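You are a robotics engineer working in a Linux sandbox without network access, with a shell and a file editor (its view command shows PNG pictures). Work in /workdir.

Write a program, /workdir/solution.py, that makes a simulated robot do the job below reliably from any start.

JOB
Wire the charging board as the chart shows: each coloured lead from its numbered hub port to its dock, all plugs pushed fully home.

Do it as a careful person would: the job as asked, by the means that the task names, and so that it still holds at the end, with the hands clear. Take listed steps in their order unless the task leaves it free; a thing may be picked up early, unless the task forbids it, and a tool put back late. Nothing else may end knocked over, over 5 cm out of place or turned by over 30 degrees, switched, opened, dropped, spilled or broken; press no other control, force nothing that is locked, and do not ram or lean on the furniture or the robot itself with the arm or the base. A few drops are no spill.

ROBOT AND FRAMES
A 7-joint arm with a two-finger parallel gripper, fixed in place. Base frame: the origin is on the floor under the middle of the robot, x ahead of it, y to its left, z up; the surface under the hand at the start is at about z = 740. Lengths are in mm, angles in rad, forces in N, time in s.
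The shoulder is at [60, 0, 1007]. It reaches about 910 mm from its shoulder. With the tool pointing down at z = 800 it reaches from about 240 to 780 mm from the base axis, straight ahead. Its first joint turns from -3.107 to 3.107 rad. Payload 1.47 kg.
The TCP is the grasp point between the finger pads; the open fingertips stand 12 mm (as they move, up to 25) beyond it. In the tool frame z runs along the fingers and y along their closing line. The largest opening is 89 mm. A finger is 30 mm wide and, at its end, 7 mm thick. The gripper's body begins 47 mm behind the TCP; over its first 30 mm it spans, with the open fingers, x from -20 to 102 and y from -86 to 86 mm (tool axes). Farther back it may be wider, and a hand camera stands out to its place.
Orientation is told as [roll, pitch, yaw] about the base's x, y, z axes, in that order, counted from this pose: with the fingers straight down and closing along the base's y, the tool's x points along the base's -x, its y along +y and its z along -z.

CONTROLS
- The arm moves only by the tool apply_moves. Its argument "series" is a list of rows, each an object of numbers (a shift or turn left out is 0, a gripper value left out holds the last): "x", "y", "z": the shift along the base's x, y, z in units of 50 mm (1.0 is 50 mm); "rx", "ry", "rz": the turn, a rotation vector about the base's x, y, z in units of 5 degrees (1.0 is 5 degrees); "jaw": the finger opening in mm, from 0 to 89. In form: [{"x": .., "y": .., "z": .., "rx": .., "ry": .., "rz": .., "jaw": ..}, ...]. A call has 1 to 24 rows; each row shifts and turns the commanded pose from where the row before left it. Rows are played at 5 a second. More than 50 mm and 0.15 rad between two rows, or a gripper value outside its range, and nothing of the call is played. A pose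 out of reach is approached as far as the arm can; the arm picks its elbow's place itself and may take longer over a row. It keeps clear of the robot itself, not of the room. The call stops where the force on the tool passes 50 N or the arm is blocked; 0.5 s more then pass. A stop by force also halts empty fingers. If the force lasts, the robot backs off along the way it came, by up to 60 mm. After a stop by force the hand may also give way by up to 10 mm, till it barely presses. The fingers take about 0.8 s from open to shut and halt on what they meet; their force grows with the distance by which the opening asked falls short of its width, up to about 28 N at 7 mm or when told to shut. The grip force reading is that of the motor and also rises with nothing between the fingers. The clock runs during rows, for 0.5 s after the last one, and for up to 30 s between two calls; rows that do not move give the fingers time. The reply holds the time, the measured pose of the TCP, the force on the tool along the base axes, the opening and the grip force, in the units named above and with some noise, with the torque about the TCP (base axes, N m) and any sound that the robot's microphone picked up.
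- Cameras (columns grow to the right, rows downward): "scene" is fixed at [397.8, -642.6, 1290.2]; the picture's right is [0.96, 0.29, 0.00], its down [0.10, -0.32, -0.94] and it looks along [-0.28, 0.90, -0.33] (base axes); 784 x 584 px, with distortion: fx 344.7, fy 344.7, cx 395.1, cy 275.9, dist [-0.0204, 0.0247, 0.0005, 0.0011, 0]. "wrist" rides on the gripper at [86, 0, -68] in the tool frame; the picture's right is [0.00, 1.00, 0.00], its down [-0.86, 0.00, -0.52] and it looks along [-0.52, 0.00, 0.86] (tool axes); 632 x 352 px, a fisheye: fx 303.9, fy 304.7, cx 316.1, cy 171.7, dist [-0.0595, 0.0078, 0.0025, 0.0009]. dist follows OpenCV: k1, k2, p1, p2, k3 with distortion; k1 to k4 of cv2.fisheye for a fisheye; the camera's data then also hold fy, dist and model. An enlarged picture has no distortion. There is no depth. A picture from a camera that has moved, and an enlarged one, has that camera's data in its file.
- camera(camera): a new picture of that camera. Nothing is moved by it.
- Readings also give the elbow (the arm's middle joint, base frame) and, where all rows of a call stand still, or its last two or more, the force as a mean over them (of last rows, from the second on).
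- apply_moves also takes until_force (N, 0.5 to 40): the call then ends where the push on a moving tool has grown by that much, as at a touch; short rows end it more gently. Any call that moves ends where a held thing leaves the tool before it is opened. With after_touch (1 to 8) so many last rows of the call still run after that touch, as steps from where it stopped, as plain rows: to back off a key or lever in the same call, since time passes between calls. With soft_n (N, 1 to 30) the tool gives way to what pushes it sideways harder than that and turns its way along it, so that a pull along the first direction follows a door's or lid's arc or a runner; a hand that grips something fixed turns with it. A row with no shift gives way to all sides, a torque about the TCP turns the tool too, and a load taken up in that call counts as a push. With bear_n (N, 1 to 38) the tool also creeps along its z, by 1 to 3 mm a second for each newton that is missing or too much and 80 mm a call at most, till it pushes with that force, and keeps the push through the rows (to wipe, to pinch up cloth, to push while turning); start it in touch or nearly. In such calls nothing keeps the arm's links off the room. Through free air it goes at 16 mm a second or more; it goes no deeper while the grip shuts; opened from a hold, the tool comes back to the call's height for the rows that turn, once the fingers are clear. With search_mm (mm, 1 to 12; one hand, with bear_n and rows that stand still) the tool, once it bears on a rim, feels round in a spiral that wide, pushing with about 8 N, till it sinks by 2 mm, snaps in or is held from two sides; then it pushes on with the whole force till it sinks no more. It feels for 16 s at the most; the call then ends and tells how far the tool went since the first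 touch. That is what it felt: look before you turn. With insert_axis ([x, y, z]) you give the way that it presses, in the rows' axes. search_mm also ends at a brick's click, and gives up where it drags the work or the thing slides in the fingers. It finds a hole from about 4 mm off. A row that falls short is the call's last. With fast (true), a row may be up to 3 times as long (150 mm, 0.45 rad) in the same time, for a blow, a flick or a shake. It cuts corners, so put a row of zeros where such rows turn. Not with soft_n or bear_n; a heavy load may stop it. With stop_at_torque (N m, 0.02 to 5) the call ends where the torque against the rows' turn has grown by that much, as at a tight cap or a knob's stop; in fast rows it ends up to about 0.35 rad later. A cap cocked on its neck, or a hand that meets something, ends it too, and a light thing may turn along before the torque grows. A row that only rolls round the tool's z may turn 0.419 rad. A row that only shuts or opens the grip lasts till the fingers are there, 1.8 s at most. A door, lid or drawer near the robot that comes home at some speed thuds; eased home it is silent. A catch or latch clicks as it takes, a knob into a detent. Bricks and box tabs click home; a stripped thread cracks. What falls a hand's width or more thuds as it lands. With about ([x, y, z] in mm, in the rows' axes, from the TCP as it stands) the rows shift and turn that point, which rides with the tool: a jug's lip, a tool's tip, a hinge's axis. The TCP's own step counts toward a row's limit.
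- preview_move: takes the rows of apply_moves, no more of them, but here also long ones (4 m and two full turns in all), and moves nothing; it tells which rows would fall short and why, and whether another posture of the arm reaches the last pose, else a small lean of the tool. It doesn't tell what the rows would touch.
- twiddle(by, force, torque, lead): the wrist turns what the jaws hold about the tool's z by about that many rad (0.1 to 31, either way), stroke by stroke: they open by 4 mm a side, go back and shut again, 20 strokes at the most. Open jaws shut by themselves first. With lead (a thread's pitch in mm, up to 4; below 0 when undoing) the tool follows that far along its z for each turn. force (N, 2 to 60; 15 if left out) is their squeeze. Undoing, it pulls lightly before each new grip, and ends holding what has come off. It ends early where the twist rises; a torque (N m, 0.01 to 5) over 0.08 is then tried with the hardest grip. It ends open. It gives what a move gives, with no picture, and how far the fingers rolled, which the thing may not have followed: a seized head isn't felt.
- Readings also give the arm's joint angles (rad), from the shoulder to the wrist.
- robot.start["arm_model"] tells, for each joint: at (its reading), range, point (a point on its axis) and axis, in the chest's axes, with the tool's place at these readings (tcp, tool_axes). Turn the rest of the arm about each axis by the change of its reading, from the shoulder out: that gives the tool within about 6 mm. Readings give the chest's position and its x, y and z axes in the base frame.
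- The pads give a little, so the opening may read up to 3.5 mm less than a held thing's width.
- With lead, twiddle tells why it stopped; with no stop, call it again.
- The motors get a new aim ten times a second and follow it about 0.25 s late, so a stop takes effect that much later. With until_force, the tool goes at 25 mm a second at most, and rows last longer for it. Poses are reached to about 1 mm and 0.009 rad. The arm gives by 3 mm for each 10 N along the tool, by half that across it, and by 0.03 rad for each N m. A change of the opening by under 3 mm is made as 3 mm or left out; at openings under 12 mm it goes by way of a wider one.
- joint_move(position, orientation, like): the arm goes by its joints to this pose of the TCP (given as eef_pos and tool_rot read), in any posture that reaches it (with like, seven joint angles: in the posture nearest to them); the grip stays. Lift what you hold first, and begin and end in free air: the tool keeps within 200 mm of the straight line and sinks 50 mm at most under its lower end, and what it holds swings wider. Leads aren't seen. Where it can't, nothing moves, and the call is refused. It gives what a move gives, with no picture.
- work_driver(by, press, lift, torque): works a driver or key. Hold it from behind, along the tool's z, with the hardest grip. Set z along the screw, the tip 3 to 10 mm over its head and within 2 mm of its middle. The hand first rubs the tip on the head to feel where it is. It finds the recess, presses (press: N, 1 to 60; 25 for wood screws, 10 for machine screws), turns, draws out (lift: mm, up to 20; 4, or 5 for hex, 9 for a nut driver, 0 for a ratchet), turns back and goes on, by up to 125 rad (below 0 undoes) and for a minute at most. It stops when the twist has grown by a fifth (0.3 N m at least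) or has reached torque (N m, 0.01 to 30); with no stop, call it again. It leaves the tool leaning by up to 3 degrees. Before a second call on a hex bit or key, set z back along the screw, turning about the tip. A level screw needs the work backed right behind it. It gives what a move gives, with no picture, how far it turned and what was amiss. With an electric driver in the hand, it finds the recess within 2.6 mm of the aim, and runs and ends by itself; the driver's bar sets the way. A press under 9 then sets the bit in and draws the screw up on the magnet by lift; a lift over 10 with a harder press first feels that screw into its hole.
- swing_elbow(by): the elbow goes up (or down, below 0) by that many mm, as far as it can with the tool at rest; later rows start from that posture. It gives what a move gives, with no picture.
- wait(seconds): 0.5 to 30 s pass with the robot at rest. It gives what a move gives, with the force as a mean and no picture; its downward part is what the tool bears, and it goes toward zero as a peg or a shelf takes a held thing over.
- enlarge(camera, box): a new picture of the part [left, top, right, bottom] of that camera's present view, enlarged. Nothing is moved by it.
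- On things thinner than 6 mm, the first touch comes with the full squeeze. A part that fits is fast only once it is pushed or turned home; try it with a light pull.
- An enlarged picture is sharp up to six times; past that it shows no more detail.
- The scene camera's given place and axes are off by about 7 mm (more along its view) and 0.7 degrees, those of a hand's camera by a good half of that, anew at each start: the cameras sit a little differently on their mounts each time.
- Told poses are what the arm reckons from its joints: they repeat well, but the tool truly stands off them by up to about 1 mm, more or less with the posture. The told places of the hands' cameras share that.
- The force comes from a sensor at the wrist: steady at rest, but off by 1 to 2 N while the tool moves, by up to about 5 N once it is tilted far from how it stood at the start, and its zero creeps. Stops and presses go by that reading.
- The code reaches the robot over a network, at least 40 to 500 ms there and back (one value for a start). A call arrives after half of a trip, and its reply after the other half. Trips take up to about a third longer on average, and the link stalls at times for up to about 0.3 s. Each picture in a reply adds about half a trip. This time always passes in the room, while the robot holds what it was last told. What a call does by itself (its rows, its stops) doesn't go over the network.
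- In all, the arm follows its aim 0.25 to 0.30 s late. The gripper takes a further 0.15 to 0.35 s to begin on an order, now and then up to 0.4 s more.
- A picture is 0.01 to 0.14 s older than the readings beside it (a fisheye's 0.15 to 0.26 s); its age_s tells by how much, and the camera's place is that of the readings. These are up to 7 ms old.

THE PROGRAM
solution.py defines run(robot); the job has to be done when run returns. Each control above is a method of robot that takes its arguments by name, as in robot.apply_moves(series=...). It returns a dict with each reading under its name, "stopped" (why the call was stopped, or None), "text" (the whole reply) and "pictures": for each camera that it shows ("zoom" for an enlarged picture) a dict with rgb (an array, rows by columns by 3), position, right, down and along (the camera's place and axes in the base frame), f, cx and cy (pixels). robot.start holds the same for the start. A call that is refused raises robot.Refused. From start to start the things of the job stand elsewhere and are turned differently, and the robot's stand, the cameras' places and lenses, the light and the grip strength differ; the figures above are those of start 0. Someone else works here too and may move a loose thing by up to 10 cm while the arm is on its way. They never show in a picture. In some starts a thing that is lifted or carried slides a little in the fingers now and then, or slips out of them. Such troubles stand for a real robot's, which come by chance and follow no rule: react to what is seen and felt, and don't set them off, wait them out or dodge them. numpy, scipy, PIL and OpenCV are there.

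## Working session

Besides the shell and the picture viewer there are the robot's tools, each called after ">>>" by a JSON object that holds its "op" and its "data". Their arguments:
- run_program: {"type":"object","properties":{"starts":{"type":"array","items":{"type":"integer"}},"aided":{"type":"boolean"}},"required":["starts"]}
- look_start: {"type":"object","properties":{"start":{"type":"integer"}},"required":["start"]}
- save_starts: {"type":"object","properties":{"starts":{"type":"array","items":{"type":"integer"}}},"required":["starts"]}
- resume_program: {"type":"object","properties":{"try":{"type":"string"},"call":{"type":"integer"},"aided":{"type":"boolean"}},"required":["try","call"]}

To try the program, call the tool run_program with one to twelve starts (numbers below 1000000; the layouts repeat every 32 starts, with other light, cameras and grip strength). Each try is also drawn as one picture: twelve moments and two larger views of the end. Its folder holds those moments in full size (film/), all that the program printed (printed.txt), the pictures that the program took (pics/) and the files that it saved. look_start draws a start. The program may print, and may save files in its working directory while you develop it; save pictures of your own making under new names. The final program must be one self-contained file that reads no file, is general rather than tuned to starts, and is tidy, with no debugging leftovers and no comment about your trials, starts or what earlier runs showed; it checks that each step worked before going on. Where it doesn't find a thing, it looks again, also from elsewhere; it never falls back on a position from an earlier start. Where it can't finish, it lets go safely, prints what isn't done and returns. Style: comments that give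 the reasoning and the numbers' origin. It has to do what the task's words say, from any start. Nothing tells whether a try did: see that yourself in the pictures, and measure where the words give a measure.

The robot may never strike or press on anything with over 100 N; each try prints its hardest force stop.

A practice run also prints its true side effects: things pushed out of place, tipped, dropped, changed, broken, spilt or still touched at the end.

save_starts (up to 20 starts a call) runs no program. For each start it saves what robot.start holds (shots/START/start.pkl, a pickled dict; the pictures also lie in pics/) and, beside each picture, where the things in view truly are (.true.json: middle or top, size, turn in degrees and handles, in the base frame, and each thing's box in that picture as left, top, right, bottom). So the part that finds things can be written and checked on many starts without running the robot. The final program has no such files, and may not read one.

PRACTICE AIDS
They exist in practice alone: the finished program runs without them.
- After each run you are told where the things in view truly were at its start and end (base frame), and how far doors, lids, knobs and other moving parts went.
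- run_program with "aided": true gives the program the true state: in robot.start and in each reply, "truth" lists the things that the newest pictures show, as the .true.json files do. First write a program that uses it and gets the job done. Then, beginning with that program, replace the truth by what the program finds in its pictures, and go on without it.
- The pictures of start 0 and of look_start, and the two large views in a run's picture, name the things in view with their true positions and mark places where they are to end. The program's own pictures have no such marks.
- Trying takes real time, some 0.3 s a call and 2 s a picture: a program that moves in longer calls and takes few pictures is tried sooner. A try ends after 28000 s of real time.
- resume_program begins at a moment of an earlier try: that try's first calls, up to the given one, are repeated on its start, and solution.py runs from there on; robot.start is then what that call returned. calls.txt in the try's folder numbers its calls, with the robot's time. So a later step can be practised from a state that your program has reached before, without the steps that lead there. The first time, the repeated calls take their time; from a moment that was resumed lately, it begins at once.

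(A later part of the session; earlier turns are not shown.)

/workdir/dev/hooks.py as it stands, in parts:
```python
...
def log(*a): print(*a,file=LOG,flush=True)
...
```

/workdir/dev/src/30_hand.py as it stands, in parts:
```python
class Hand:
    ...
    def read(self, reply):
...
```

>>> {"op": "run_program", "data": {"starts": [2,6,11,21,25,34,38,43,53,57,23,28]}}

```text
start 2: the program ran to its end; ended at 1186 s after 542 calls; force stops 0; side effects: none; picture: runs/023_start2/film.png
truly, at the start (base frame, mm): blue lead middle [330.0, 220.0, 743.0]; blue plug middle [220.0, 295.0, 745.0], turned 43.0 degrees; blue plug middle [265.0, 335.0, 745.0], turned 43.0 degrees; orange lead middle [155.0, 487.0, 744.0]; orange plug middle [271.0, 418.0, 745.0], turned -106.0 degrees; orange plug middle [287.0, 477.0, 746.0], turned -110.0 degrees; green lead middle [148.0, 488.0, 744.0]; green plug middle [152.0, 353.0, 745.0], turned -164.0 degrees; green plug middle [209.0, 370.0, 746.0], turned -164.0 degrees; red lead middle [441.0, 249.0, 743.0]; red plug middle [353.0, 349.0, 745.0], turned 28.0 degrees; red plug middle [407.0, 377.0, 745.0], turned 28.0 degrees; water flosser middle [629.0, 269.0, 907.0], turned -48.0 degrees; lash curler middle [543.0, 366.0, 864.0], turned -48.0 degrees
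truly, at the end (base frame, mm): blue lead middle [210.0, 464.0, 759.0]; blue plug middle [334.0, 488.0, 780.0], turned -49.0 degrees; blue plug middle [259.0, 569.0, 780.0], turned 132.0 degrees; orange lead middle [200.0, 493.0, 756.0]; orange plug middle [359.0, 459.0, 780.0], turned -52.0 degrees; orange plug middle [174.0, 667.0, 780.0], turned -47.0 degrees; green lead middle [411.0, 263.0, 769.0]; green plug middle [387.0, 428.0, 780.0], turned -48.0 degrees; green plug middle [573.0, 220.0, 780.0], turned -50.0 degrees; red lead middle [366.0, 286.0, 759.0]; red plug middle [414.0, 399.0, 780.0], turned -48.0 degrees; red plug middle [486.0, 316.0, 780.0], turned -48.0 degrees; water flosser middle [629.0, 269.0, 907.0], turned -48.0 degrees; lash curler middle [543.0, 366.0, 864.0], turned -48.0 degrees
the move with the lead is held up
rounds 13 left []

start 6: the program ran to its end; ended at 1152 s after 475 calls; force stops 0; side effects: none; picture: runs/023_start6/film.png
truly, at the start (base frame, mm): blue lead middle [440.0, 139.0, 743.0]; blue plug middle [351.0, 238.0, 745.0], turned 29.0 degrees; blue plug middle [405.0, 266.0, 745.0], turned 29.0 degrees; orange lead middle [272.0, 460.0, 743.0]; orange plug middle [386.0, 390.0, 745.0], turned -108.0 degrees; orange plug middle [405.0, 446.0, 746.0], turned -109.0 degrees; green lead middle [180.0, 466.0, 743.0]; green plug middle [231.0, 342.0, 745.0], turned -145.0 degrees; green plug middle [279.0, 378.0, 746.0], turned -146.0 degrees; red lead middle [618.0, 109.0, 743.0]; red plug middle [546.0, 221.0, 745.0], turned 20.0 degrees; red plug middle [603.0, 240.0, 745.0], turned 20.0 degrees; face brush middle [459.0, 538.0, 853.0], turned -50.0 degrees; travel toothbrush middle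 [378.0, 639.0, 915.0], turned -50.0 degrees; lash curler middle [681.0, 280.0, 864.0], turned -50.0 degrees
truly, at the end (base frame, mm): blue lead middle [353.0, 373.0, 757.0]; blue plug middle [476.0, 408.0, 780.0], turned -50.0 degrees; blue plug middle [404.0, 491.0, 780.0], turned 130.0 degrees; orange lead middle [363.0, 443.0, 760.0]; orange plug middle [502.0, 377.0, 780.0], turned -51.0 degrees; orange plug middle [321.0, 591.0, 780.0], turned -50.0 degrees; green lead middle [570.0, 184.0, 768.0]; green plug middle [528.0, 346.0, 780.0], turned -49.0 degrees; green plug middle [708.0, 133.0, 780.0], turned 130.0 degrees; red lead middle [507.0, 199.0, 760.0]; red plug middle [553.0, 316.0, 780.0], turned -50.0 degrees; red plug middle [623.0, 231.0, 780.0], turned -50.0 degrees; water flosser middle [765.0, 181.0, 907.0], turned -50.0 degrees; lash curler middle [681.0, 280.0, 864.0], turned -50.0 degrees
rounds 10 left []

start 11: the program ran to its end; ended at 1284 s after 491 calls; force stops 0; side effects: none; picture: runs/023_start11/film.png
truly, at the start (base frame, mm): blue lead middle [634.0, 137.0, 743.0]; blue plug middle [502.0, 162.0, 745.0], turned 65.0 degrees; blue plug middle [529.0, 216.0, 745.0], turned 65.0 degrees; orange lead middle [455.0, 447.0, 743.0]; orange plug middle [476.0, 317.0, 745.0], turned -159.0 degrees; orange plug middle [533.0, 337.0, 746.0], turned -159.0 degrees; green lead middle [273.0, 496.0, 743.0]; green plug middle [301.0, 365.0, 745.0], turned -155.0 degrees; green plug middle [355.0, 391.0, 746.0], turned -155.0 degrees; red lead middle [712.0, 124.0, 743.0]; red plug middle [602.0, 200.0, 745.0], turned 44.0 degrees; red plug middle [647.0, 238.0, 745.0], turned 42.0 degrees; lash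 curler middle [742.0, 298.0, 864.0], turned -49.0 degrees; face brush middle [516.0, 551.0, 853.0], turned -49.0 degrees
truly, at the end (base frame, mm): blue lead middle [415.0, 381.0, 761.0]; blue plug middle [535.0, 422.0, 780.0], turned -49.0 degrees; blue plug middle [461.0, 504.0, 780.0], turned -48.0 degrees; orange lead middle [416.0, 453.0, 766.0]; orange plug middle [561.0, 392.0, 780.0], turned -49.0 degrees; orange plug middle [377.0, 602.0, 780.0], turned -49.0 degrees; green lead middle [637.0, 202.0, 771.0]; green plug middle [588.0, 361.0, 780.0], turned -48.0 degrees; green plug middle [772.0, 151.0, 780.0], turned 131.0 degrees; red lead middle [566.0, 217.0, 759.0]; red plug middle [614.0, 331.0, 780.0], turned -49.0 degrees; red plug middle [685.0, 248.0, 780.0], turned -49.0 degrees; travel toothbrush middle [433.0, 651.0, 915.0], turned -49.0 degrees; face brush middle [516.0, 551.0, 853.0], turned -49.0 degrees
rounds 11 left []

start 21: the program ran to its end; ended at 1278 s after 555 calls; force stops 0; side effects: none; picture: runs/023_start21/film.png
truly, at the start (base frame, mm): blue lead middle [391.0, 189.0, 743.0]; blue plug middle [264.0, 228.0, 745.0], turned 60.0 degrees; blue plug middle [294.0, 279.0, 745.0], turned 53.0 degrees; orange lead middle [218.0, 559.0, 743.0]; orange plug middle [233.0, 430.0, 745.0], turned -166.0 degrees; orange plug middle [291.0, 445.0, 746.0], turned -166.0 degrees; green lead middle [79.0, 465.0, 743.0]; green plug middle [154.0, 355.0, 745.0], turned -133.0 degrees; green plug middle [195.0, 399.0, 746.0], turned -133.0 degrees; red lead middle [358.0, 253.0, 744.0]; red plug middle [274.0, 355.0, 745.0], turned 30.0 degrees; red plug middle [327.0, 382.0, 745.0], turned 28.0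 degrees; lash curler middle [536.0, 353.0, 864.0], turned -50.0 degrees; face brush middle [316.0, 612.0, 853.0], turned -50.0 degrees; water flosser middle [619.0, 253.0, 907.0], turned -50.0 degrees; travel toothbrush middle [235.0, 714.0, 915.0], turned -50.0 degrees
truly, at the end (base frame, mm): blue lead middle [204.0, 468.0, 753.0]; blue plug middle [331.0, 482.0, 780.0], turned -51.0 degrees; blue plug middle [260.0, 565.0, 780.0], turned -49.0 degrees; orange lead middle [224.0, 521.0, 763.0]; orange plug middle [357.0, 451.0, 780.0], turned -51.0 degrees; orange plug middle [178.0, 666.0, 780.0], turned -49.0 degrees; green lead middle [424.0, 234.0, 760.0]; green plug middle [383.0, 420.0, 780.0], turned -50.0 degrees; green plug middle [562.0, 205.0, 780.0], turned -50.0 degrees; red lead middle [356.0, 279.0, 759.0]; red plug middle [408.0, 390.0, 780.0], turned -50.0 degrees; red plug middle [478.0, 304.0, 780.0], turned -50.0 degrees; travel toothbrush middle [235.0, 714.0, 915.0], turned -50.0 degrees; face brush middle [316.0, 612.0, 853.0], turned -50.0 degrees
the grip on the blue plug reads 16.3 mm
rounds 14 left []

start 25: the program ran to its end; ended at 1151 s after 469 calls; force stops 0; side effects: none; picture: runs/023_start25/film.png
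truly, at the start (base frame, mm): blue lead middle [514.0, 5.0, 743.0]; blue plug middle [412.0, 91.0, 745.0], turned 37.0 degrees; blue plug middle [461.0, 126.0, 745.0], turned 37.0 degrees; orange lead middle [264.0, 388.0, 743.0]; orange plug middle [391.0, 367.0, 745.0], turned -88.0 degrees; orange plug middle [396.0, 395.0, 746.0], turned -97.0 degrees; green lead middle [247.0, 329.0, 743.0]; green plug middle [324.0, 218.0, 745.0], turned -132.0 degrees; green plug middle [361.0, 263.0, 746.0], turned -134.0 degrees; red lead middle [594.0, 183.0, 743.0]; red plug middle [475.0, 244.0, 745.0], turned 50.0 degrees; red plug middle [515.0, 289.0, 745.0], turned 50.0 degrees; travel toothbrush middle [260.0, 623.0, 915.0], turned -42.0 degrees; face brush middle [354.0, 532.0, 853.0], turned -42.0 degrees
truly, at the end (base frame, mm): blue lead middle [269.0, 355.0, 757.0]; blue plug middle [387.0, 406.0, 780.0], turned -43.0 degrees; blue plug middle [305.0, 479.0, 780.0], turned 138.0 degrees; orange lead middle [264.0, 422.0, 764.0]; orange plug middle [416.0, 379.0, 780.0], turned -43.0 degrees; orange plug middle [210.0, 568.0, 780.0], turned -42.0 degrees; green lead middle [509.0, 195.0, 768.0]; green plug middle [446.0, 351.0, 780.0], turned -42.0 degrees; green plug middle [653.0, 163.0, 780.0], turned 137.0 degrees; red lead middle [445.0, 202.0, 759.0]; red plug middle [475.0, 325.0, 780.0], turned -42.0 degrees; red plug middle [556.0, 249.0, 780.0], turned -42.0 degrees; water flosser middle [703.0, 218.0, 907.0], turned -42.0 degrees; lash curler middle [607.0, 305.0, 864.0], turned -42.0 degrees
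rounds 10 left []

start 34: the program ran to its end; ended at 1030 s after 468 calls; force stops 0; side effects: none; picture: runs/023_start34/film.png
truly, at the start (base frame, mm): blue lead middle [330.0, 220.0, 743.0]; blue plug middle [220.0, 295.0, 745.0], turned 43.0 degrees; blue plug middle [265.0, 335.0, 745.0], turned 43.0 degrees; orange lead middle [155.0, 487.0, 744.0]; orange plug middle [271.0, 418.0, 745.0], turned -106.0 degrees; orange plug middle [287.0, 477.0, 746.0], turned -110.0 degrees; green lead middle [148.0, 488.0, 744.0]; green plug middle [152.0, 353.0, 745.0], turned -164.0 degrees; green plug middle [209.0, 370.0, 746.0], turned -164.0 degrees; red lead middle [441.0, 249.0, 743.0]; red plug middle [353.0, 349.0, 745.0], turned 28.0 degrees; red plug middle [407.0, 377.0, 745.0], turned 28.0 degrees; face brush middle [313.0, 617.0, 853.0], turned -48.0 degrees; travel toothbrush middle [229.0, 717.0, 915.0], turned -48.0 degrees
truly, at the end (base frame, mm): blue lead middle [216.0, 458.0, 752.0]; blue plug middle [334.0, 488.0, 780.0], turned -48.0 degrees; blue plug middle [259.0, 569.0, 780.0], turned 132.0 degrees; orange lead middle [187.0, 491.0, 760.0]; orange plug middle [360.0, 458.0, 780.0], turned -49.0 degrees; orange plug middle [174.0, 667.0, 780.0], turned -48.0 degrees; green lead middle [419.0, 259.0, 757.0]; green plug middle [387.0, 428.0, 780.0], turned -48.0 degrees; green plug middle [574.0, 220.0, 780.0], turned -49.0 degrees; red lead middle [370.0, 283.0, 760.0]; red plug middle [414.0, 399.0, 780.0], turned -48.0 degrees; red plug middle [486.0, 316.0, 780.0], turned -49.0 degrees; water flosser middle [629.0, 269.0, 907.0], turned -48.0 degrees; lash curler middle [543.0, 366.0, 864.0], turned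 -48.0 degrees
rounds 10 left []

start 38: the program ran to its end; ended at 1712 s after 771 calls; force stops 0; side effects: none; picture: runs/023_start38/film.png
truly, at the start (base frame, mm): blue lead middle [440.0, 139.0, 743.0]; blue plug middle [351.0, 238.0, 745.0], turned 29.0 degrees; blue plug middle [405.0, 266.0, 745.0], turned 29.0 degrees; orange lead middle [272.0, 460.0, 743.0]; orange plug middle [386.0, 390.0, 745.0], turned -108.0 degrees; orange plug middle [405.0, 446.0, 746.0], turned -109.0 degrees; green lead middle [180.0, 466.0, 743.0]; green plug middle [231.0, 342.0, 745.0], turned -145.0 degrees; green plug middle [279.0, 378.0, 746.0], turned -146.0 degrees; red lead middle [618.0, 109.0, 743.0]; red plug middle [546.0, 221.0, 745.0], turned 20.0 degrees; red plug middle [603.0, 240.0, 745.0], turned 20.0 degrees; face brush middle [459.0, 538.0, 853.0], turned -50.0 degrees; travel toothbrush middle [378.0, 639.0, 915.0], turned -50.0 degrees; lash curler middle [681.0, 280.0, 864.0], turned -50.0 degrees; wiring chart middle [651.0, 638.0, 873.0], turned -56.0 degrees
truly, at the end (base frame, mm): blue lead middle [383.0, 420.0, 766.0]; blue plug middle [476.0, 408.0, 779.0], turned -50.0 degrees; blue plug middle [404.0, 491.0, 780.0], turned 131.0 degrees; orange lead middle [348.0, 412.0, 770.0]; orange plug middle [500.0, 378.0, 781.0], turned -54.0 degrees; orange plug middle [322.0, 591.0, 780.0], turned 132.0 degrees; green lead middle [573.0, 184.0, 768.0]; green plug middle [528.0, 347.0, 780.0], turned -49.0 degrees; green plug middle [708.0, 133.0, 780.0], turned 129.0 degrees; red lead middle [508.0, 198.0, 759.0]; red plug middle [553.0, 316.0, 780.0], turned -50.0 degrees; red plug middle [623.0, 231.0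, 780.0], turned -50.0 degrees; face brush middle [459.0, 538.0, 853.0], turned -50.0 degrees; travel toothbrush middle [378.0, 639.0, 915.0], turned -50.0 degrees; wiring chart middle [651.0, 638.0, 873.0], turned -56.0 degrees; lash curler middle [681.0, 280.0, 864.0], turned -50.0 degrees
the move with the lead is held up
the grip on the blue plug reads 15.2 mm
the blue lead is not where it was seen
the move with the lead is held up
the grip on the blue plug reads 16.3 mm
the move with the lead is held up
the grip on the blue plug reads 15.7 mm

start 43: the program ran to its end; ended at 1127 s after 488 calls; force stops 0; side effects: none; picture: runs/023_start43/film.png
truly, at the start (base frame, mm): blue lead middle [634.0, 137.0, 743.0]; blue plug middle [502.0, 162.0, 745.0], turned 65.0 degrees; blue plug middle [529.0, 216.0, 745.0], turned 65.0 degrees; orange lead middle [455.0, 447.0, 743.0]; orange plug middle [476.0, 317.0, 745.0], turned -159.0 degrees; orange plug middle [533.0, 337.0, 746.0], turned -159.0 degrees; green lead middle [273.0, 496.0, 743.0]; green plug middle [301.0, 365.0, 745.0], turned -155.0 degrees; green plug middle [355.0, 391.0, 746.0], turned -155.0 degrees; red lead middle [712.0, 124.0, 743.0]; red plug middle [602.0, 200.0, 745.0], turned 44.0 degrees; red plug middle [647.0, 238.0, 745.0], turned 42.0 degrees
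truly, at the end (base frame, mm): blue lead middle [484.0, 429.0, 764.0]; blue plug middle [535.0, 422.0, 780.0], turned -50.0 degrees; blue plug middle [461.0, 504.0, 780.0], turned 131.0 degrees; orange lead middle [411.0, 445.0, 763.0]; orange plug middle [561.0, 392.0, 780.0], turned -49.0 degrees; orange plug middle [376.0, 602.0, 779.0], turned -49.0 degrees; green lead middle [625.0, 202.0, 766.0]; green plug middle [588.0, 361.0, 780.0], turned -48.0 degrees; green plug middle [772.0, 151.0, 780.0], turned 131.0 degrees; red lead middle [589.0, 212.0, 763.0]; red plug middle [614.0, 331.0, 780.0], turned -49.0 degrees; red plug middle [686.0, 248.0, 780.0], turned -48.0 degrees; travel toothbrush middle [433.0, 651.0, 915.0], turned -49.0 degrees; face brush middle [516.0, 551.0, 853.0], turned -49.0 degrees
rounds 11 left []

start 53: the program ran to its end; ended at 1377 s after 560 calls; force stops 0; side effects: none; picture: runs/023_start53/film.png
truly, at the start (base frame, mm): blue lead middle [391.0, 188.0, 743.0]; blue plug middle [264.0, 228.0, 745.0], turned 60.0 degrees; blue plug middle [294.0, 279.0, 745.0], turned 53.0 degrees; orange lead middle [218.0, 559.0, 743.0]; orange plug middle [233.0, 430.0, 745.0], turned -166.0 degrees; orange plug middle [291.0, 445.0, 746.0], turned -166.0 degrees; green lead middle [79.0, 465.0, 743.0]; green plug middle [154.0, 355.0, 745.0], turned -133.0 degrees; green plug middle [195.0, 399.0, 746.0], turned -133.0 degrees; red lead middle [358.0, 253.0, 744.0]; red plug middle [274.0, 355.0, 745.0], turned 30.0 degrees; red plug middle [327.0, 382.0, 745.0], turned 28.0 degrees; lash curler middle [536.0, 353.0, 864.0], turned -50.0 degrees; water flosser middle [619.0, 253.0, 907.0], turned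 -50.0 degrees; face brush middle [316.0, 612.0, 853.0], turned -50.0 degrees
truly, at the end (base frame, mm): blue lead middle [202.0, 497.0, 760.0]; blue plug middle [331.0, 482.0, 780.0], turned -51.0 degrees; blue plug middle [260.0, 565.0, 780.0], turned -50.0 degrees; orange lead middle [214.0, 524.0, 760.0]; orange plug middle [357.0, 451.0, 780.0], turned -51.0 degrees; orange plug middle [177.0, 666.0, 780.0], turned -50.0 degrees; green lead middle [408.0, 252.0, 768.0]; green plug middle [383.0, 420.0, 780.0], turned -50.0 degrees; green plug middle [561.0, 205.0, 780.0], turned -51.0 degrees; red lead middle [352.0, 310.0, 781.0]; red plug middle [408.0, 390.0, 780.0], turned -51.0 degrees; red plug middle [477.0, 304.0, 780.0], turned -51.0 degrees; travel toothbrush middle [235.0, 714.0, 915.0], turned -50.0 degrees; face brush middle [316.0, 612.0, 853.0], turned -50.0 degrees
the blue plug for port 1 has slid in the fingers
the grip on the blue plug reads 19.7 mm
rounds 14 left []

start 57: the program ran to its end; ended at 1445 s after 604 calls; force stops 0; side effects: none; picture: runs/023_start57/film.png
truly, at the start (base frame, mm): blue lead middle [514.0, 5.0, 743.0]; blue plug middle [412.0, 91.0, 745.0], turned 37.0 degrees; blue plug middle [461.0, 126.0, 745.0], turned 37.0 degrees; orange lead middle [264.0, 388.0, 743.0]; orange plug middle [391.0, 367.0, 745.0], turned -88.0 degrees; orange plug middle [396.0, 395.0, 746.0], turned -97.0 degrees; green lead middle [247.0, 329.0, 743.0]; green plug middle [324.0, 218.0, 745.0], turned -132.0 degrees; green plug middle [361.0, 263.0, 746.0], turned -134.0 degrees; red lead middle [594.0, 183.0, 743.0]; red plug middle [475.0, 244.0, 745.0], turned 50.0 degrees; red plug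 middle [515.0, 289.0, 745.0], turned 50.0 degrees; lash curler middle [607.0, 305.0, 864.0], turned -42.0 degrees; face brush middle [354.0, 532.0, 853.0], turned -42.0 degrees; water flosser middle [703.0, 218.0, 907.0], turned -42.0 degrees
truly, at the end (base frame, mm): blue lead middle [279.0, 350.0, 757.0]; blue plug middle [387.0, 405.0, 780.0], turned -43.0 degrees; blue plug middle [305.0, 479.0, 780.0], turned 138.0 degrees; orange lead middle [285.0, 429.0, 763.0]; orange plug middle [417.0, 378.0, 780.0], turned -43.0 degrees; orange plug middle [210.0, 567.0, 780.0], turned -42.0 degrees; green lead middle [506.0, 181.0, 764.0]; green plug middle [446.0, 350.0, 780.0], turned -39.0 degrees; green plug middle [652.0, 162.0, 779.0], turned 138.0 degrees; red lead middle [484.0, 190.0, 775.0]; red plug middle [475.0, 325.0, 780.0], turned -42.0 degrees; red plug middle [556.0, 249.0, 780.0], turned 137.0 degrees; water flosser middle [703.0, 218.0, 907.0], turned -42.0 degrees; lash curler middle [607.0, 305.0, 864.0], turned -42.0 degrees
the fingers met something 10 mm above the table
the move with the lead is held up
the fingers met something 4 mm above the table
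rounds 17 left []

start 23: the program ran to its end; ended at 1215 s after 511 calls; force stops 0; side effects: none; picture: runs/023_start23/film.png
truly, at the start (base frame, mm): blue lead middle [365.0, 178.0, 743.0]; blue plug middle [278.0, 279.0, 745.0], turned 28.0 degrees; blue plug middle [331.0, 306.0, 745.0], turned 28.0 degrees; orange lead middle [157.0, 668.0, 744.0]; orange plug middle [237.0, 576.0, 745.0], turned -126.0 degrees; orange plug middle [273.0, 591.0, 746.0], turned -133.0 degrees; green lead middle [148.0, 547.0, 743.0]; green plug middle [142.0, 412.0, 745.0], turned -170.0 degrees; green plug middle [200.0, 424.0, 746.0], turned -170.0 degrees; red lead middle [419.0, 368.0, 743.0]; red plug middle [298.0, 422.0, 745.0], turned 53.0 degrees; red plug middle [335.0, 469.0, 745.0], turned 53.0 degrees; water flosser middle [645.0, 329.0, 907.0], turned -44.0 degrees; lash curler middle [551.0, 419.0, 864.0], turned -44.0 degrees
truly, at the end (base frame, mm): blue lead middle [214.0, 476.0, 756.0]; blue plug middle [332.0, 524.0, 780.0], turned -44.0 degrees; blue plug middle [252.0, 599.0, 780.0], turned 136.0 degrees; orange lead middle [208.0, 540.0, 764.0]; orange plug middle [361.0, 496.0, 780.0], turned -44.0 degrees; orange plug middle [159.0, 689.0, 780.0], turned -43.0 degrees; green lead middle [453.0, 314.0, 769.0]; green plug middle [391.0, 468.0, 780.0], turned -43.0 degrees; green plug middle [593.0, 275.0, 780.0], turned 136.0 degrees; red lead middle [387.0, 319.0, 760.0]; red plug middle [419.0, 441.0, 780.0], turned -44.0 degrees; red plug middle [498.0, 364.0, 780.0], turned -44.0 degrees; travel toothbrush middle [210.0, 743.0, 915.0], turned -44.0 degrees; face brush middle [302.0, 651.0, 853.0], turned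 -44.0 degrees
rounds 12 left []

start 28: the program ran to its end; ended at 1251 s after 541 calls; force stops 0; side effects: none; picture: runs/023_start28/film.png
truly, at the start (base frame, mm): blue lead middle [533.0, 216.0, 743.0]; blue plug middle [396.0, 230.0, 745.0], turned 78.0 degrees; blue plug middle [422.0, 269.0, 745.0], turned 78.0 degrees; orange lead middle [155.0, 467.0, 743.0]; orange plug middle [272.0, 402.0, 745.0], turned -106.0 degrees; orange plug middle [288.0, 460.0, 746.0], turned -106.0 degrees; green lead middle [-19.0, 560.0, 743.0]; green plug middle [87.0, 478.0, 745.0], turned -115.0 degrees; green plug middle [112.0, 533.0, 746.0], turned -115.0 degrees; red lead middle [502.0, 323.0, 743.0]; red plug middle [375.0, 353.0, 745.0], turned 63.0 degrees; red plug middle [399.0, 408.0, 745.0], turned 63.0 degrees; face brush middle [270.0, 686.0, 853.0], turned -42.0 degrees; lash curler middle [525.0, 462.0, 864.0], turned -42.0 degrees; travel toothbrush middle [175.0, 775.0, 915.0], turned -42.0 degrees; water flosser middle [622.0, 375.0, 907.0], turned -42.0 degrees
truly, at the end (base frame, mm): blue lead middle [175.0, 532.0, 757.0]; blue plug middle [304.0, 559.0, 780.0], turned -42.0 degrees; blue plug middle [221.0, 632.0, 780.0], turned 138.0 degrees; orange lead middle [175.0, 575.0, 771.0]; orange plug middle [334.0, 533.0, 780.0], turned -42.0 degrees; orange plug middle [125.0, 719.0, 780.0], turned -41.0 degrees; green lead middle [409.0, 348.0, 768.0]; green plug middle [364.0, 506.0, 780.0], turned -42.0 degrees; green plug middle [573.0, 320.0, 780.0], turned -43.0 degrees; red lead middle [361.0, 359.0, 760.0]; red plug middle [394.0, 479.0, 780.0], turned -42.0 degrees; red plug middle [475.0, 405.0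, 780.0], turned -42.0 degrees; water flosser middle [622.0, 375.0, 907.0], turned -42.0 degrees; lash curler middle [525.0, 462.0, 864.0], turned -42.0 degrees
it found no way there; nothing moved
the move with the lead is held up
it found no way there; nothing moved
the move with the lead is held up
rounds 12 left []
```

```bash
cd /workdir; cp -r dev/src dev/src_023; cat > dev/brief.py <<'E'
import sys,glob,re
for a in sys.argv[1:]:
  for D in sorted(glob.glob(f'runs/{a}_*')):
    out=[]
    for blk in open(D+'/log.txt').read().split('--- ')[1:]:
        k=blk.split()[0]; t=''
        m=re.search(r'connect (\w)\w+ plug for (\w+)',blk)
        if 'anchor' in blk: t+='anch.'
        if m: t+=m.group(1)+('A' if m.group(2)=='port' else 'B')
        if re.search(r'^peel',blk,re.M): t+='peel'
        elif re.search(r'^pull',blk,re.M): t+='pull-'+blk.split('next: ')[1][0]
        for w,s in(('tip over -','.tip-'),('tip over 0','.tip+'),('press again','PRESS'),('doubted','.doubt'),('held up','.HELD'),('reads','.WIDTH'),('slid','.SLID'),('slipped','.SLIPPED'),('met some','.MET'),('not where','.MOVED'),('go in','.NOGO'),('to be seen','.UNSEEN'),('POP','.POP'),('nothing\n','.EMPTY'),('does not get','.ARM')):
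            if w in blk: t+=s
        if blk.count('  push')>1: t+='.x%d'%blk.count('  push')
        out.append(f'{k}:{t}' if len(t)>2 else t)
    print(D[5:],*out)
E
python3 dev/brief.py 023
```

```text
023_start11 1:peel 2:peel oA oB bA bB rA rB gA gB 
023_start2 1:peel 2:peel rA rB 5:pull-o oA oB 8:pull-g.HELD gB gA bA bB 
023_start21 1:peel oA oB rA rB bA 7:bB.WIDTH 8:pull-b 9:pull-b 10:pull-b bB gA gB 
023_start23 1:pull-o 2:pull-o oA oB rA rB bA bB 9:pull-g gA gB 
023_start25 1:peel rA rB gA gB oA oB bA bB 
023_start28 rA rB bA bB 5:pull-g 6:gB.HELD 7:gB.HELD gB gA oA oB 
023_start34 1:anch.pull-o rA rB bA bB gA gB oB oA 
023_start38 1:anch.pull-o rA rB bA bB gA gB 8:pull-o.doubt.HELD 9:bB.WIDTH.POP 10:pull-b.MOVED.POP 11:pull-b.POP 12:bB.tip-.HELD.POP 13:bB.tip+.POP 14:pull-b.POP 15:oA.POP oB 17:bB.WIDTH 18:pull-b.HELD 19:pull-b 20:bB.WIDTH 21:pull-b bB
023_start43 1:anch.bA 2:pull-r bB rA rB 6:pull-o oA oB gA gB 
023_start53 1:anch.rB 2:bA.SLID 3:pull-r rA 5:bA.WIDTH 6:pull-b bA 8:pull-o oA oB bB gA gB 
023_start57 1:anch.gA 2:pull-o.MET 3:pull-o oB oA gB 7:pull-r.HELD 8:pull-r.MET 9:pull-r 10:pull-r 11:pull-r 12:pull-r rA rB bA bB 
023_start6 1:peel rA rB oA oB gA gB bA bB 
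```

```bash
cd /workdir; python3 dev/sv.py 38:1,2,6-23 ; sed -n '/^--- 8 /,/^--- 10 /p;/^--- 12 /,/^--- 13 /p' runs/023_start38/log.txt | cut -c1-170
```

```text
--- 8 t=871 edge -279.0 next: orange; seated 0.94/+0.7/1 0.87/+0.7/-1 0.92/+0.8/1 0.91/-0.2/-1 0.85/+0.8/-1 0.79/-0.0/1 
    oA:-103,-94,-51(0.96) oB:-64,-201,-90(0.73)
pull [-107.5  -97.3  740. ] 146 27 [-230. -110.  740.]
  between 1.0 0.0
  touch 0.0 [ 0.5  0.6 -0. ]
  grip 17.3 28.0
  stop [-201.4 -106.7  799.2] [ 0.3 -0.3  0. ] 17.3 stopped in row 6: the force on the tool changed by as much as was aske
  stop [-209.2 -106.8  800.6] [ 0.8 -0.4  0.3] 17.3 stopped in row 2: the force on the tool changed by as much as was aske
TROUBLE the move with the lead is held up
@ 907.9
doubted blue plug for the face brush
doubted blue plug for the face brush
--- 9 t=935 edge -278.0 next: blue; seated 0.94/+1.0/-0 0.95/+1.2/0 0.92/-0.0/-1 0.77/+0.6/-1 0.81/+0.0/1 POP
    bB:-261,-172,42(0.99) oA:-204,-130,-24(0.98) oB:-125,-205,-63(0.92)
connect blue plug for the face brush
  hover USB-C 0.68 [-264.1 -169.6  745.6] [0.1 4.3 0.7] [ -0.3 -11. ]
  touch 0.2 [-0.5  0.7  0.2]
  grip 15.2 27.4
TROUBLE the grip on the blue plug reads 15.2 mm
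@ 957.8
--- 10 t=973 edge -278.0 next: blue; seated 0.92/+1.1/-0 0.94/+1.4/1 0.90/-0.4/-1 0.85/+1.2/-0 0.80/-0.2/1 POP
--- 12 t=1044 edge -279.0 next: blue; seated 0.96/+1.1/1 0.94/+1.2/1 0.94/+0.2/0 0.85/+1.1/-0 0.80/+0.1/1 POP
    bB:-124,-122,48(0.95) oA:-200,-131,-17(0.98) oB:-125,-205,-63(0.97)
connect blue plug for the face brush
  hover USB-C 0.75 [-128.7 -119.7  744.7] [-1.5  4.9 -0.3] [0.9 2.5]
  touch 0.2 [0.7 0.2 0.1]
  grip 9.9 28.0
  tip over -0.8 [-120. -140.  758.] 0.0
  SHORT [5.6 0.  7.8] None [0.92, 0.26, 0.0, 2.26, 0.0, 0.62, 2.52] [2.2, 0.52, -1.09, 2.48, -0.25, 0.22, 3.06] 1248.9 None
  stop [-128.5 -149.1  783.4] [-0.5 -0.1 -0.3] 9.9 
  SHORT [5.6 0.  7.7] None [2.2, 0.52, -1.09, 2.48, -0.25, 0.22, 3.06] [2.2, 0.52, -1.09, 2.48, -0.25, 0.22, 3.06] 1248.9 None
  stop [-128.5 -149.1  783.3] [-0.6 -0.2 -0.3] 9.9 
TROUBLE the move with the lead is held up
@ 1082.6
--- 13 t=1097 edge -278.0 next: blue; seated 0.94/+0.5/1 0.94/+0.7/-0 0.92/+0.2/-0 0.82/+0.5/-0 0.81/+0.5/1 POP
```

View /workdir/dev/v.jpg

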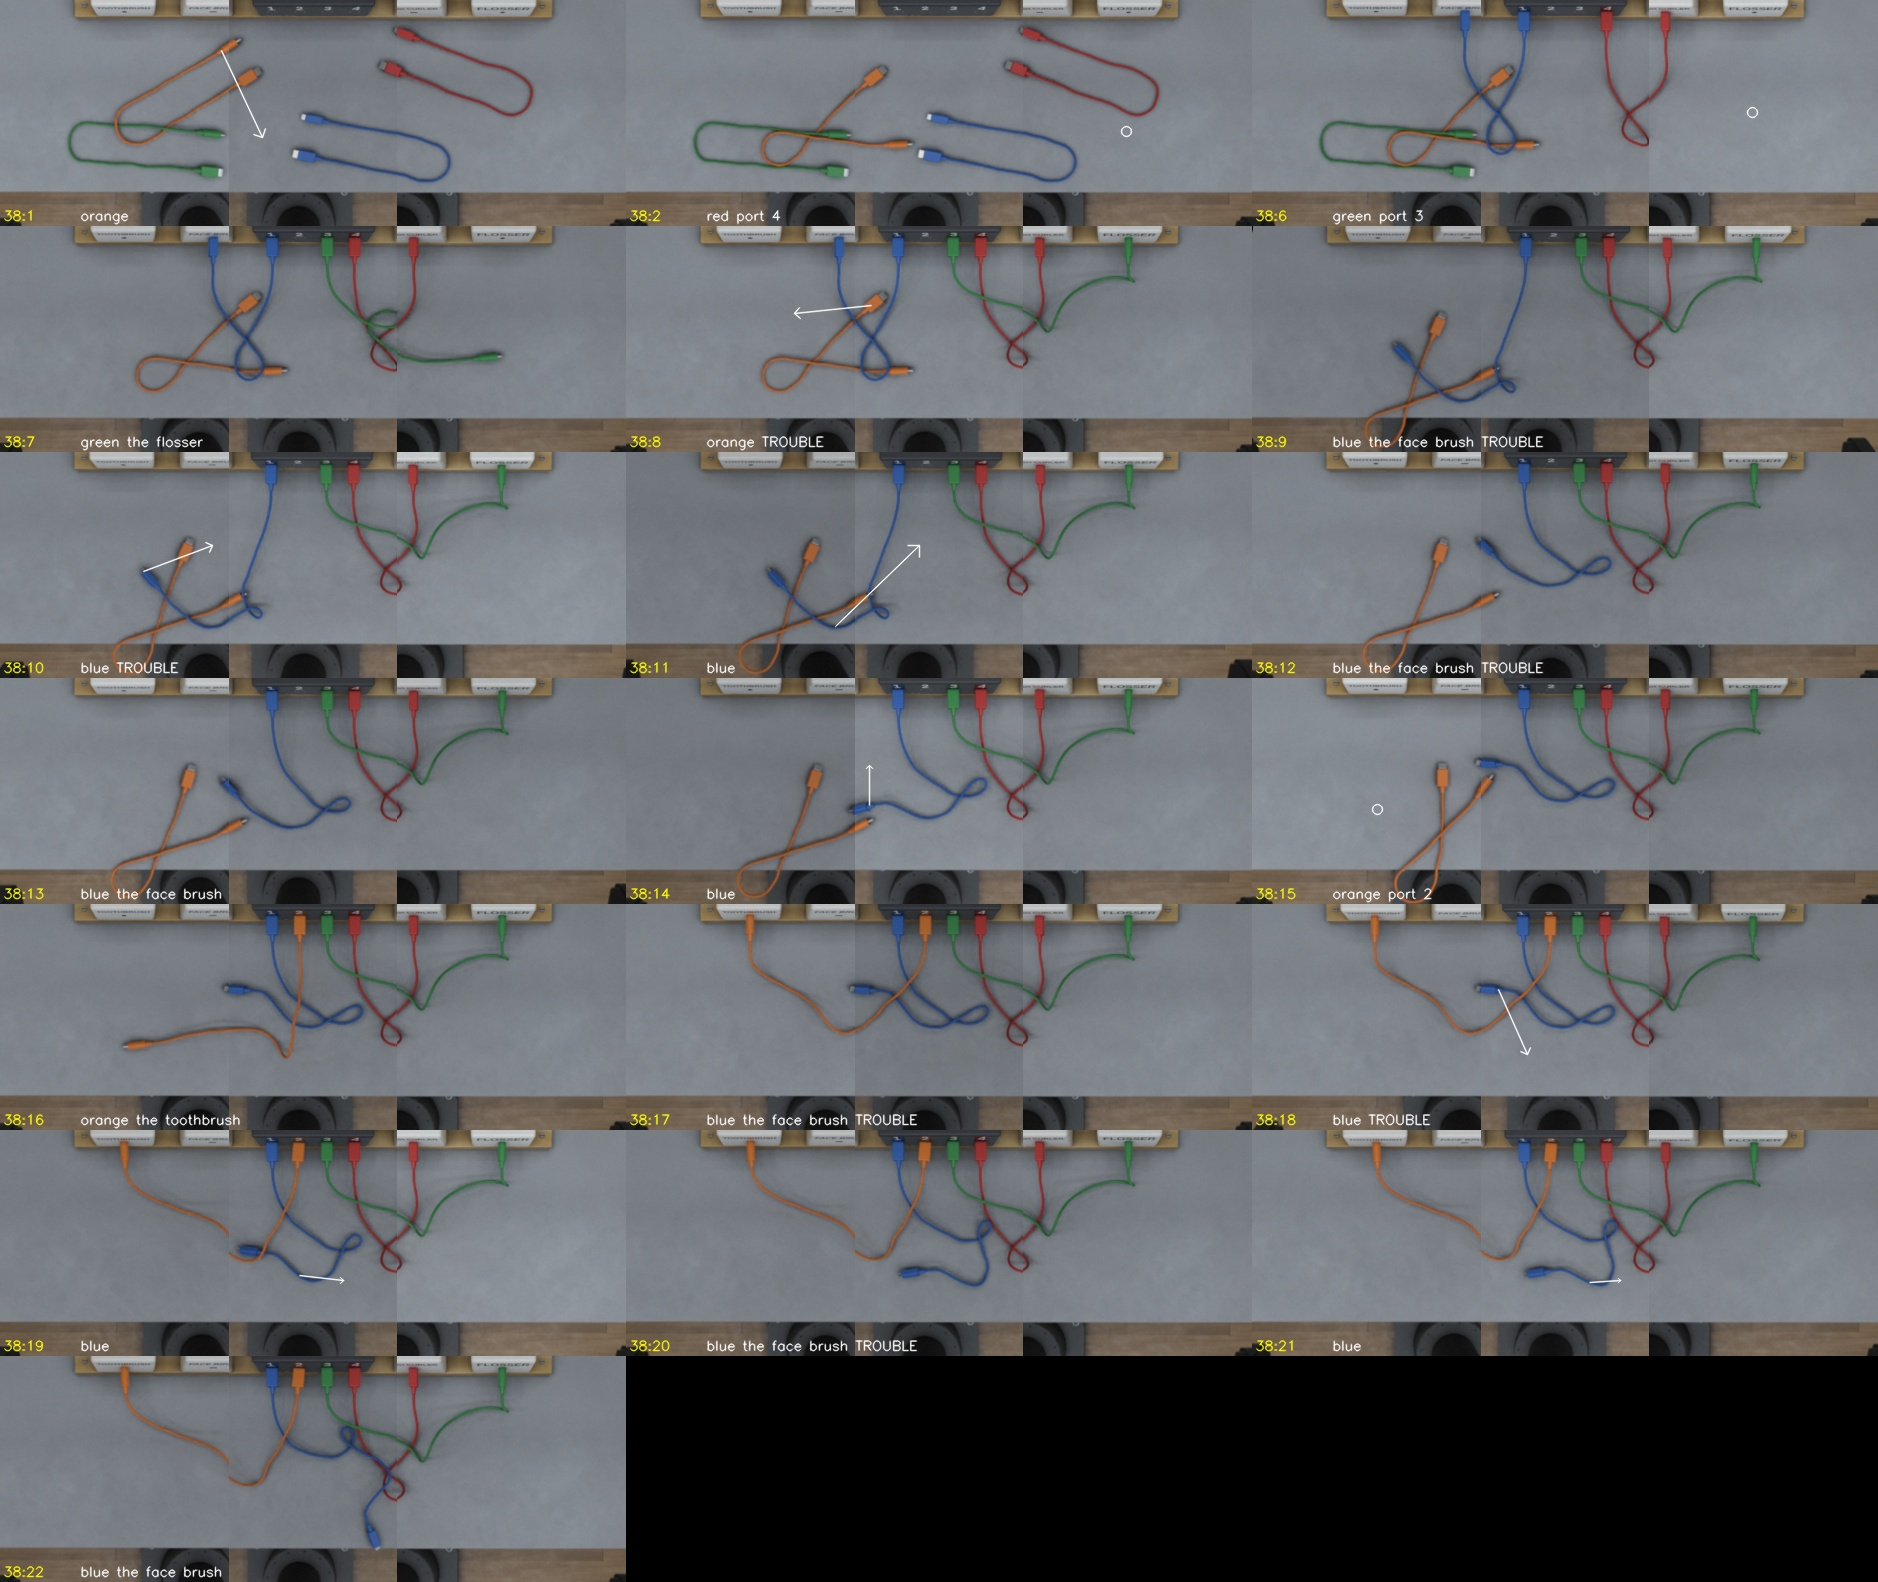

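```bash
cd /workdir; python3 dev/sv.py 2:2,3,5,6,8,9 28:1,5,6,7,8,10 21:2,7,8,9,10,11 ; sed -n '/^--- 8 /,/^--- 9 /p' runs/023_start2/log.txt | cut -c1-170 | grep -v "^---"; sed -n '/^--- 6 /,/^--- 9 /p' runs/023_start28/log.txt | cut -c1-190| grep -v "^---\|push\|face"; grep -h "SWING\|SHORT" runs/023_*/log.txt | wc -l
```

```text
    bA:9,-229,82(0.93) bB:6,-167,92(0.97) gA:-80,-101,-59(0.81S) gB:-53,-79,-80(0.79)
pull [-110.5  -87.6  740. ] -83 14 [-130. -190.  740.]
  between 1.0 0.0
  touch 0.1 [-0.4 -0.2  0.1]
  grip 3.2 27.5
  stop [-128.2 -181.4  798.8] [ 1.4  1.  -0.2] 3.2 stopped in row 6: the force on the tool changed by as much as was aske
  stop [-128.9 -183.6  798.3] [ 3.   2.1 -0.2] 3.2 stopped in row 2: the force on the tool changed by as much as was aske
TROUBLE the move with the lead is held up
@ 693.0
    oA:20,-152,-64(0.96) oB:-6,-98,-64(0.96) gA:-169,-220,-71(0.90) gB:-252,-116,-70(0.94)
connect green plug for the flosser
  hover barrel 0.94 [-250.3 -115.9  744.7] [ 1.1 -1.1 -0.7] [-1.3 -1.8]
  touch 0.3 [-0.  -0.   0.3]
  grip 11.6 27.8
  SWING [ 16.5 -36.3   0.3] [ 1.6  0.4  0.1  1.1 -0.2  1.7 -1.2] [ 1.6  0.4  0.1  1.1 -0.2  1.7 -1.2] 0.0 None
  SHORT [  14.1  -35.4 -173. ] 3.47 [1.57, 0.44, 0.1, 1.1, -0.17, 1.65, -1.16] [1.66, 0.84, -0.01, 0.35, -0.14, 2.11, -0.72] 1163.8 None
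  stop [-262.2 -170.1 1112. ] [-0.5  0.3  1.5] 11.6 
  SHORT [  14.3  -39.  -172.4] 3.4 [1.65, 0.78, -0.0, 0.45, -0.13, 2.06, -0.72] [1.66, 0.82, -0.06, 0.37, -0.1, 2.11, -0.66] 1167.2 None
  stop [-259.6 -172.7 1112.6] [-0.7  0.2  1.7] 11.6 
TROUBLE the move with the lead is held up
@ 675.1
    oA:21,-152,-64(0.96) oB:-5,-98,-64(0.97) gA:-172,-202,-112(0.87) gB:-216,-150,-116(0.95)
connect green plug for the flosser
  hover barrel 0.93 [-214.8 -150.6  744.7] [-0.1 -1.3 -0. ] [-2.3 -6.2]
  touch 0.3 [-0.   0.7  0.3]
  grip 11.2 28.0
  SWING [ 13.8 -37.1  -0.3] [ 1.6  0.5 -0.   0.9 -0.1  1.9 -0.4] [ 1.6  0.5 -0.   0.9 -0.1  1.9 -0.4] 0.0 None
  SHORT [  13.1  -36.8 -148.6] 2.93 [1.57, 0.48, -0.02, 0.91, -0.05, 1.87, -0.43] [1.56, 0.78, -0.03, 0.36, -0.02, 2.18, -0.19] 1179.0 None
  stop [-221.  -169.9 1136.4] [-0.7  0.   1.6] 11.2 
  SHORT [  13.   -36.8 -147.7] 2.92 [1.56, 0.68, -0.02, 0.53, -0.03, 2.1, -0.18] [1.55, 0.74, -0.02, 0.44, -0.02, 2.15, -0.17] 1189.0 None
  stop [-221.1 -170.  1137.3] [-0.5  0.1  1.9] 11.2 
TROUBLE the move with the lead is held up
@ 753.6
    oA:20,-152,-64(0.97) oB:-6,-98,-64(0.97) gA:-179,-206,-160(0.86) gB:12,-212,-137(0.97)
connect green plug for the flosser
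  SWING [ 0.4 -0.6  0. ] [ 0.8  0.3  1.1  1.6 -0.6  1.3  1.2] [ 1.1 -0.1  0.1  2.1 -0.   1.3 -0.4] 5.1 None
  hover barrel 0.93 [  14.3 -212.4  744.8] [ 0.9 -1.9 -0. ] [-4.  -0.4]
  touch 0.4 [0.1 0.3 0.3]
  grip 11.2 28.4
  landing [ 420. -200.  740.] room 78 chord 200
  sight 1.00 [ 30.1   0.4 -27.3] [-0.3  0.4  2.4] 2.4 [0.1 0.  0. ] 11.6 [ 0.6  0.5 -0.1  2.   0.2  0.5  2.7]
@ 894.3
48
```

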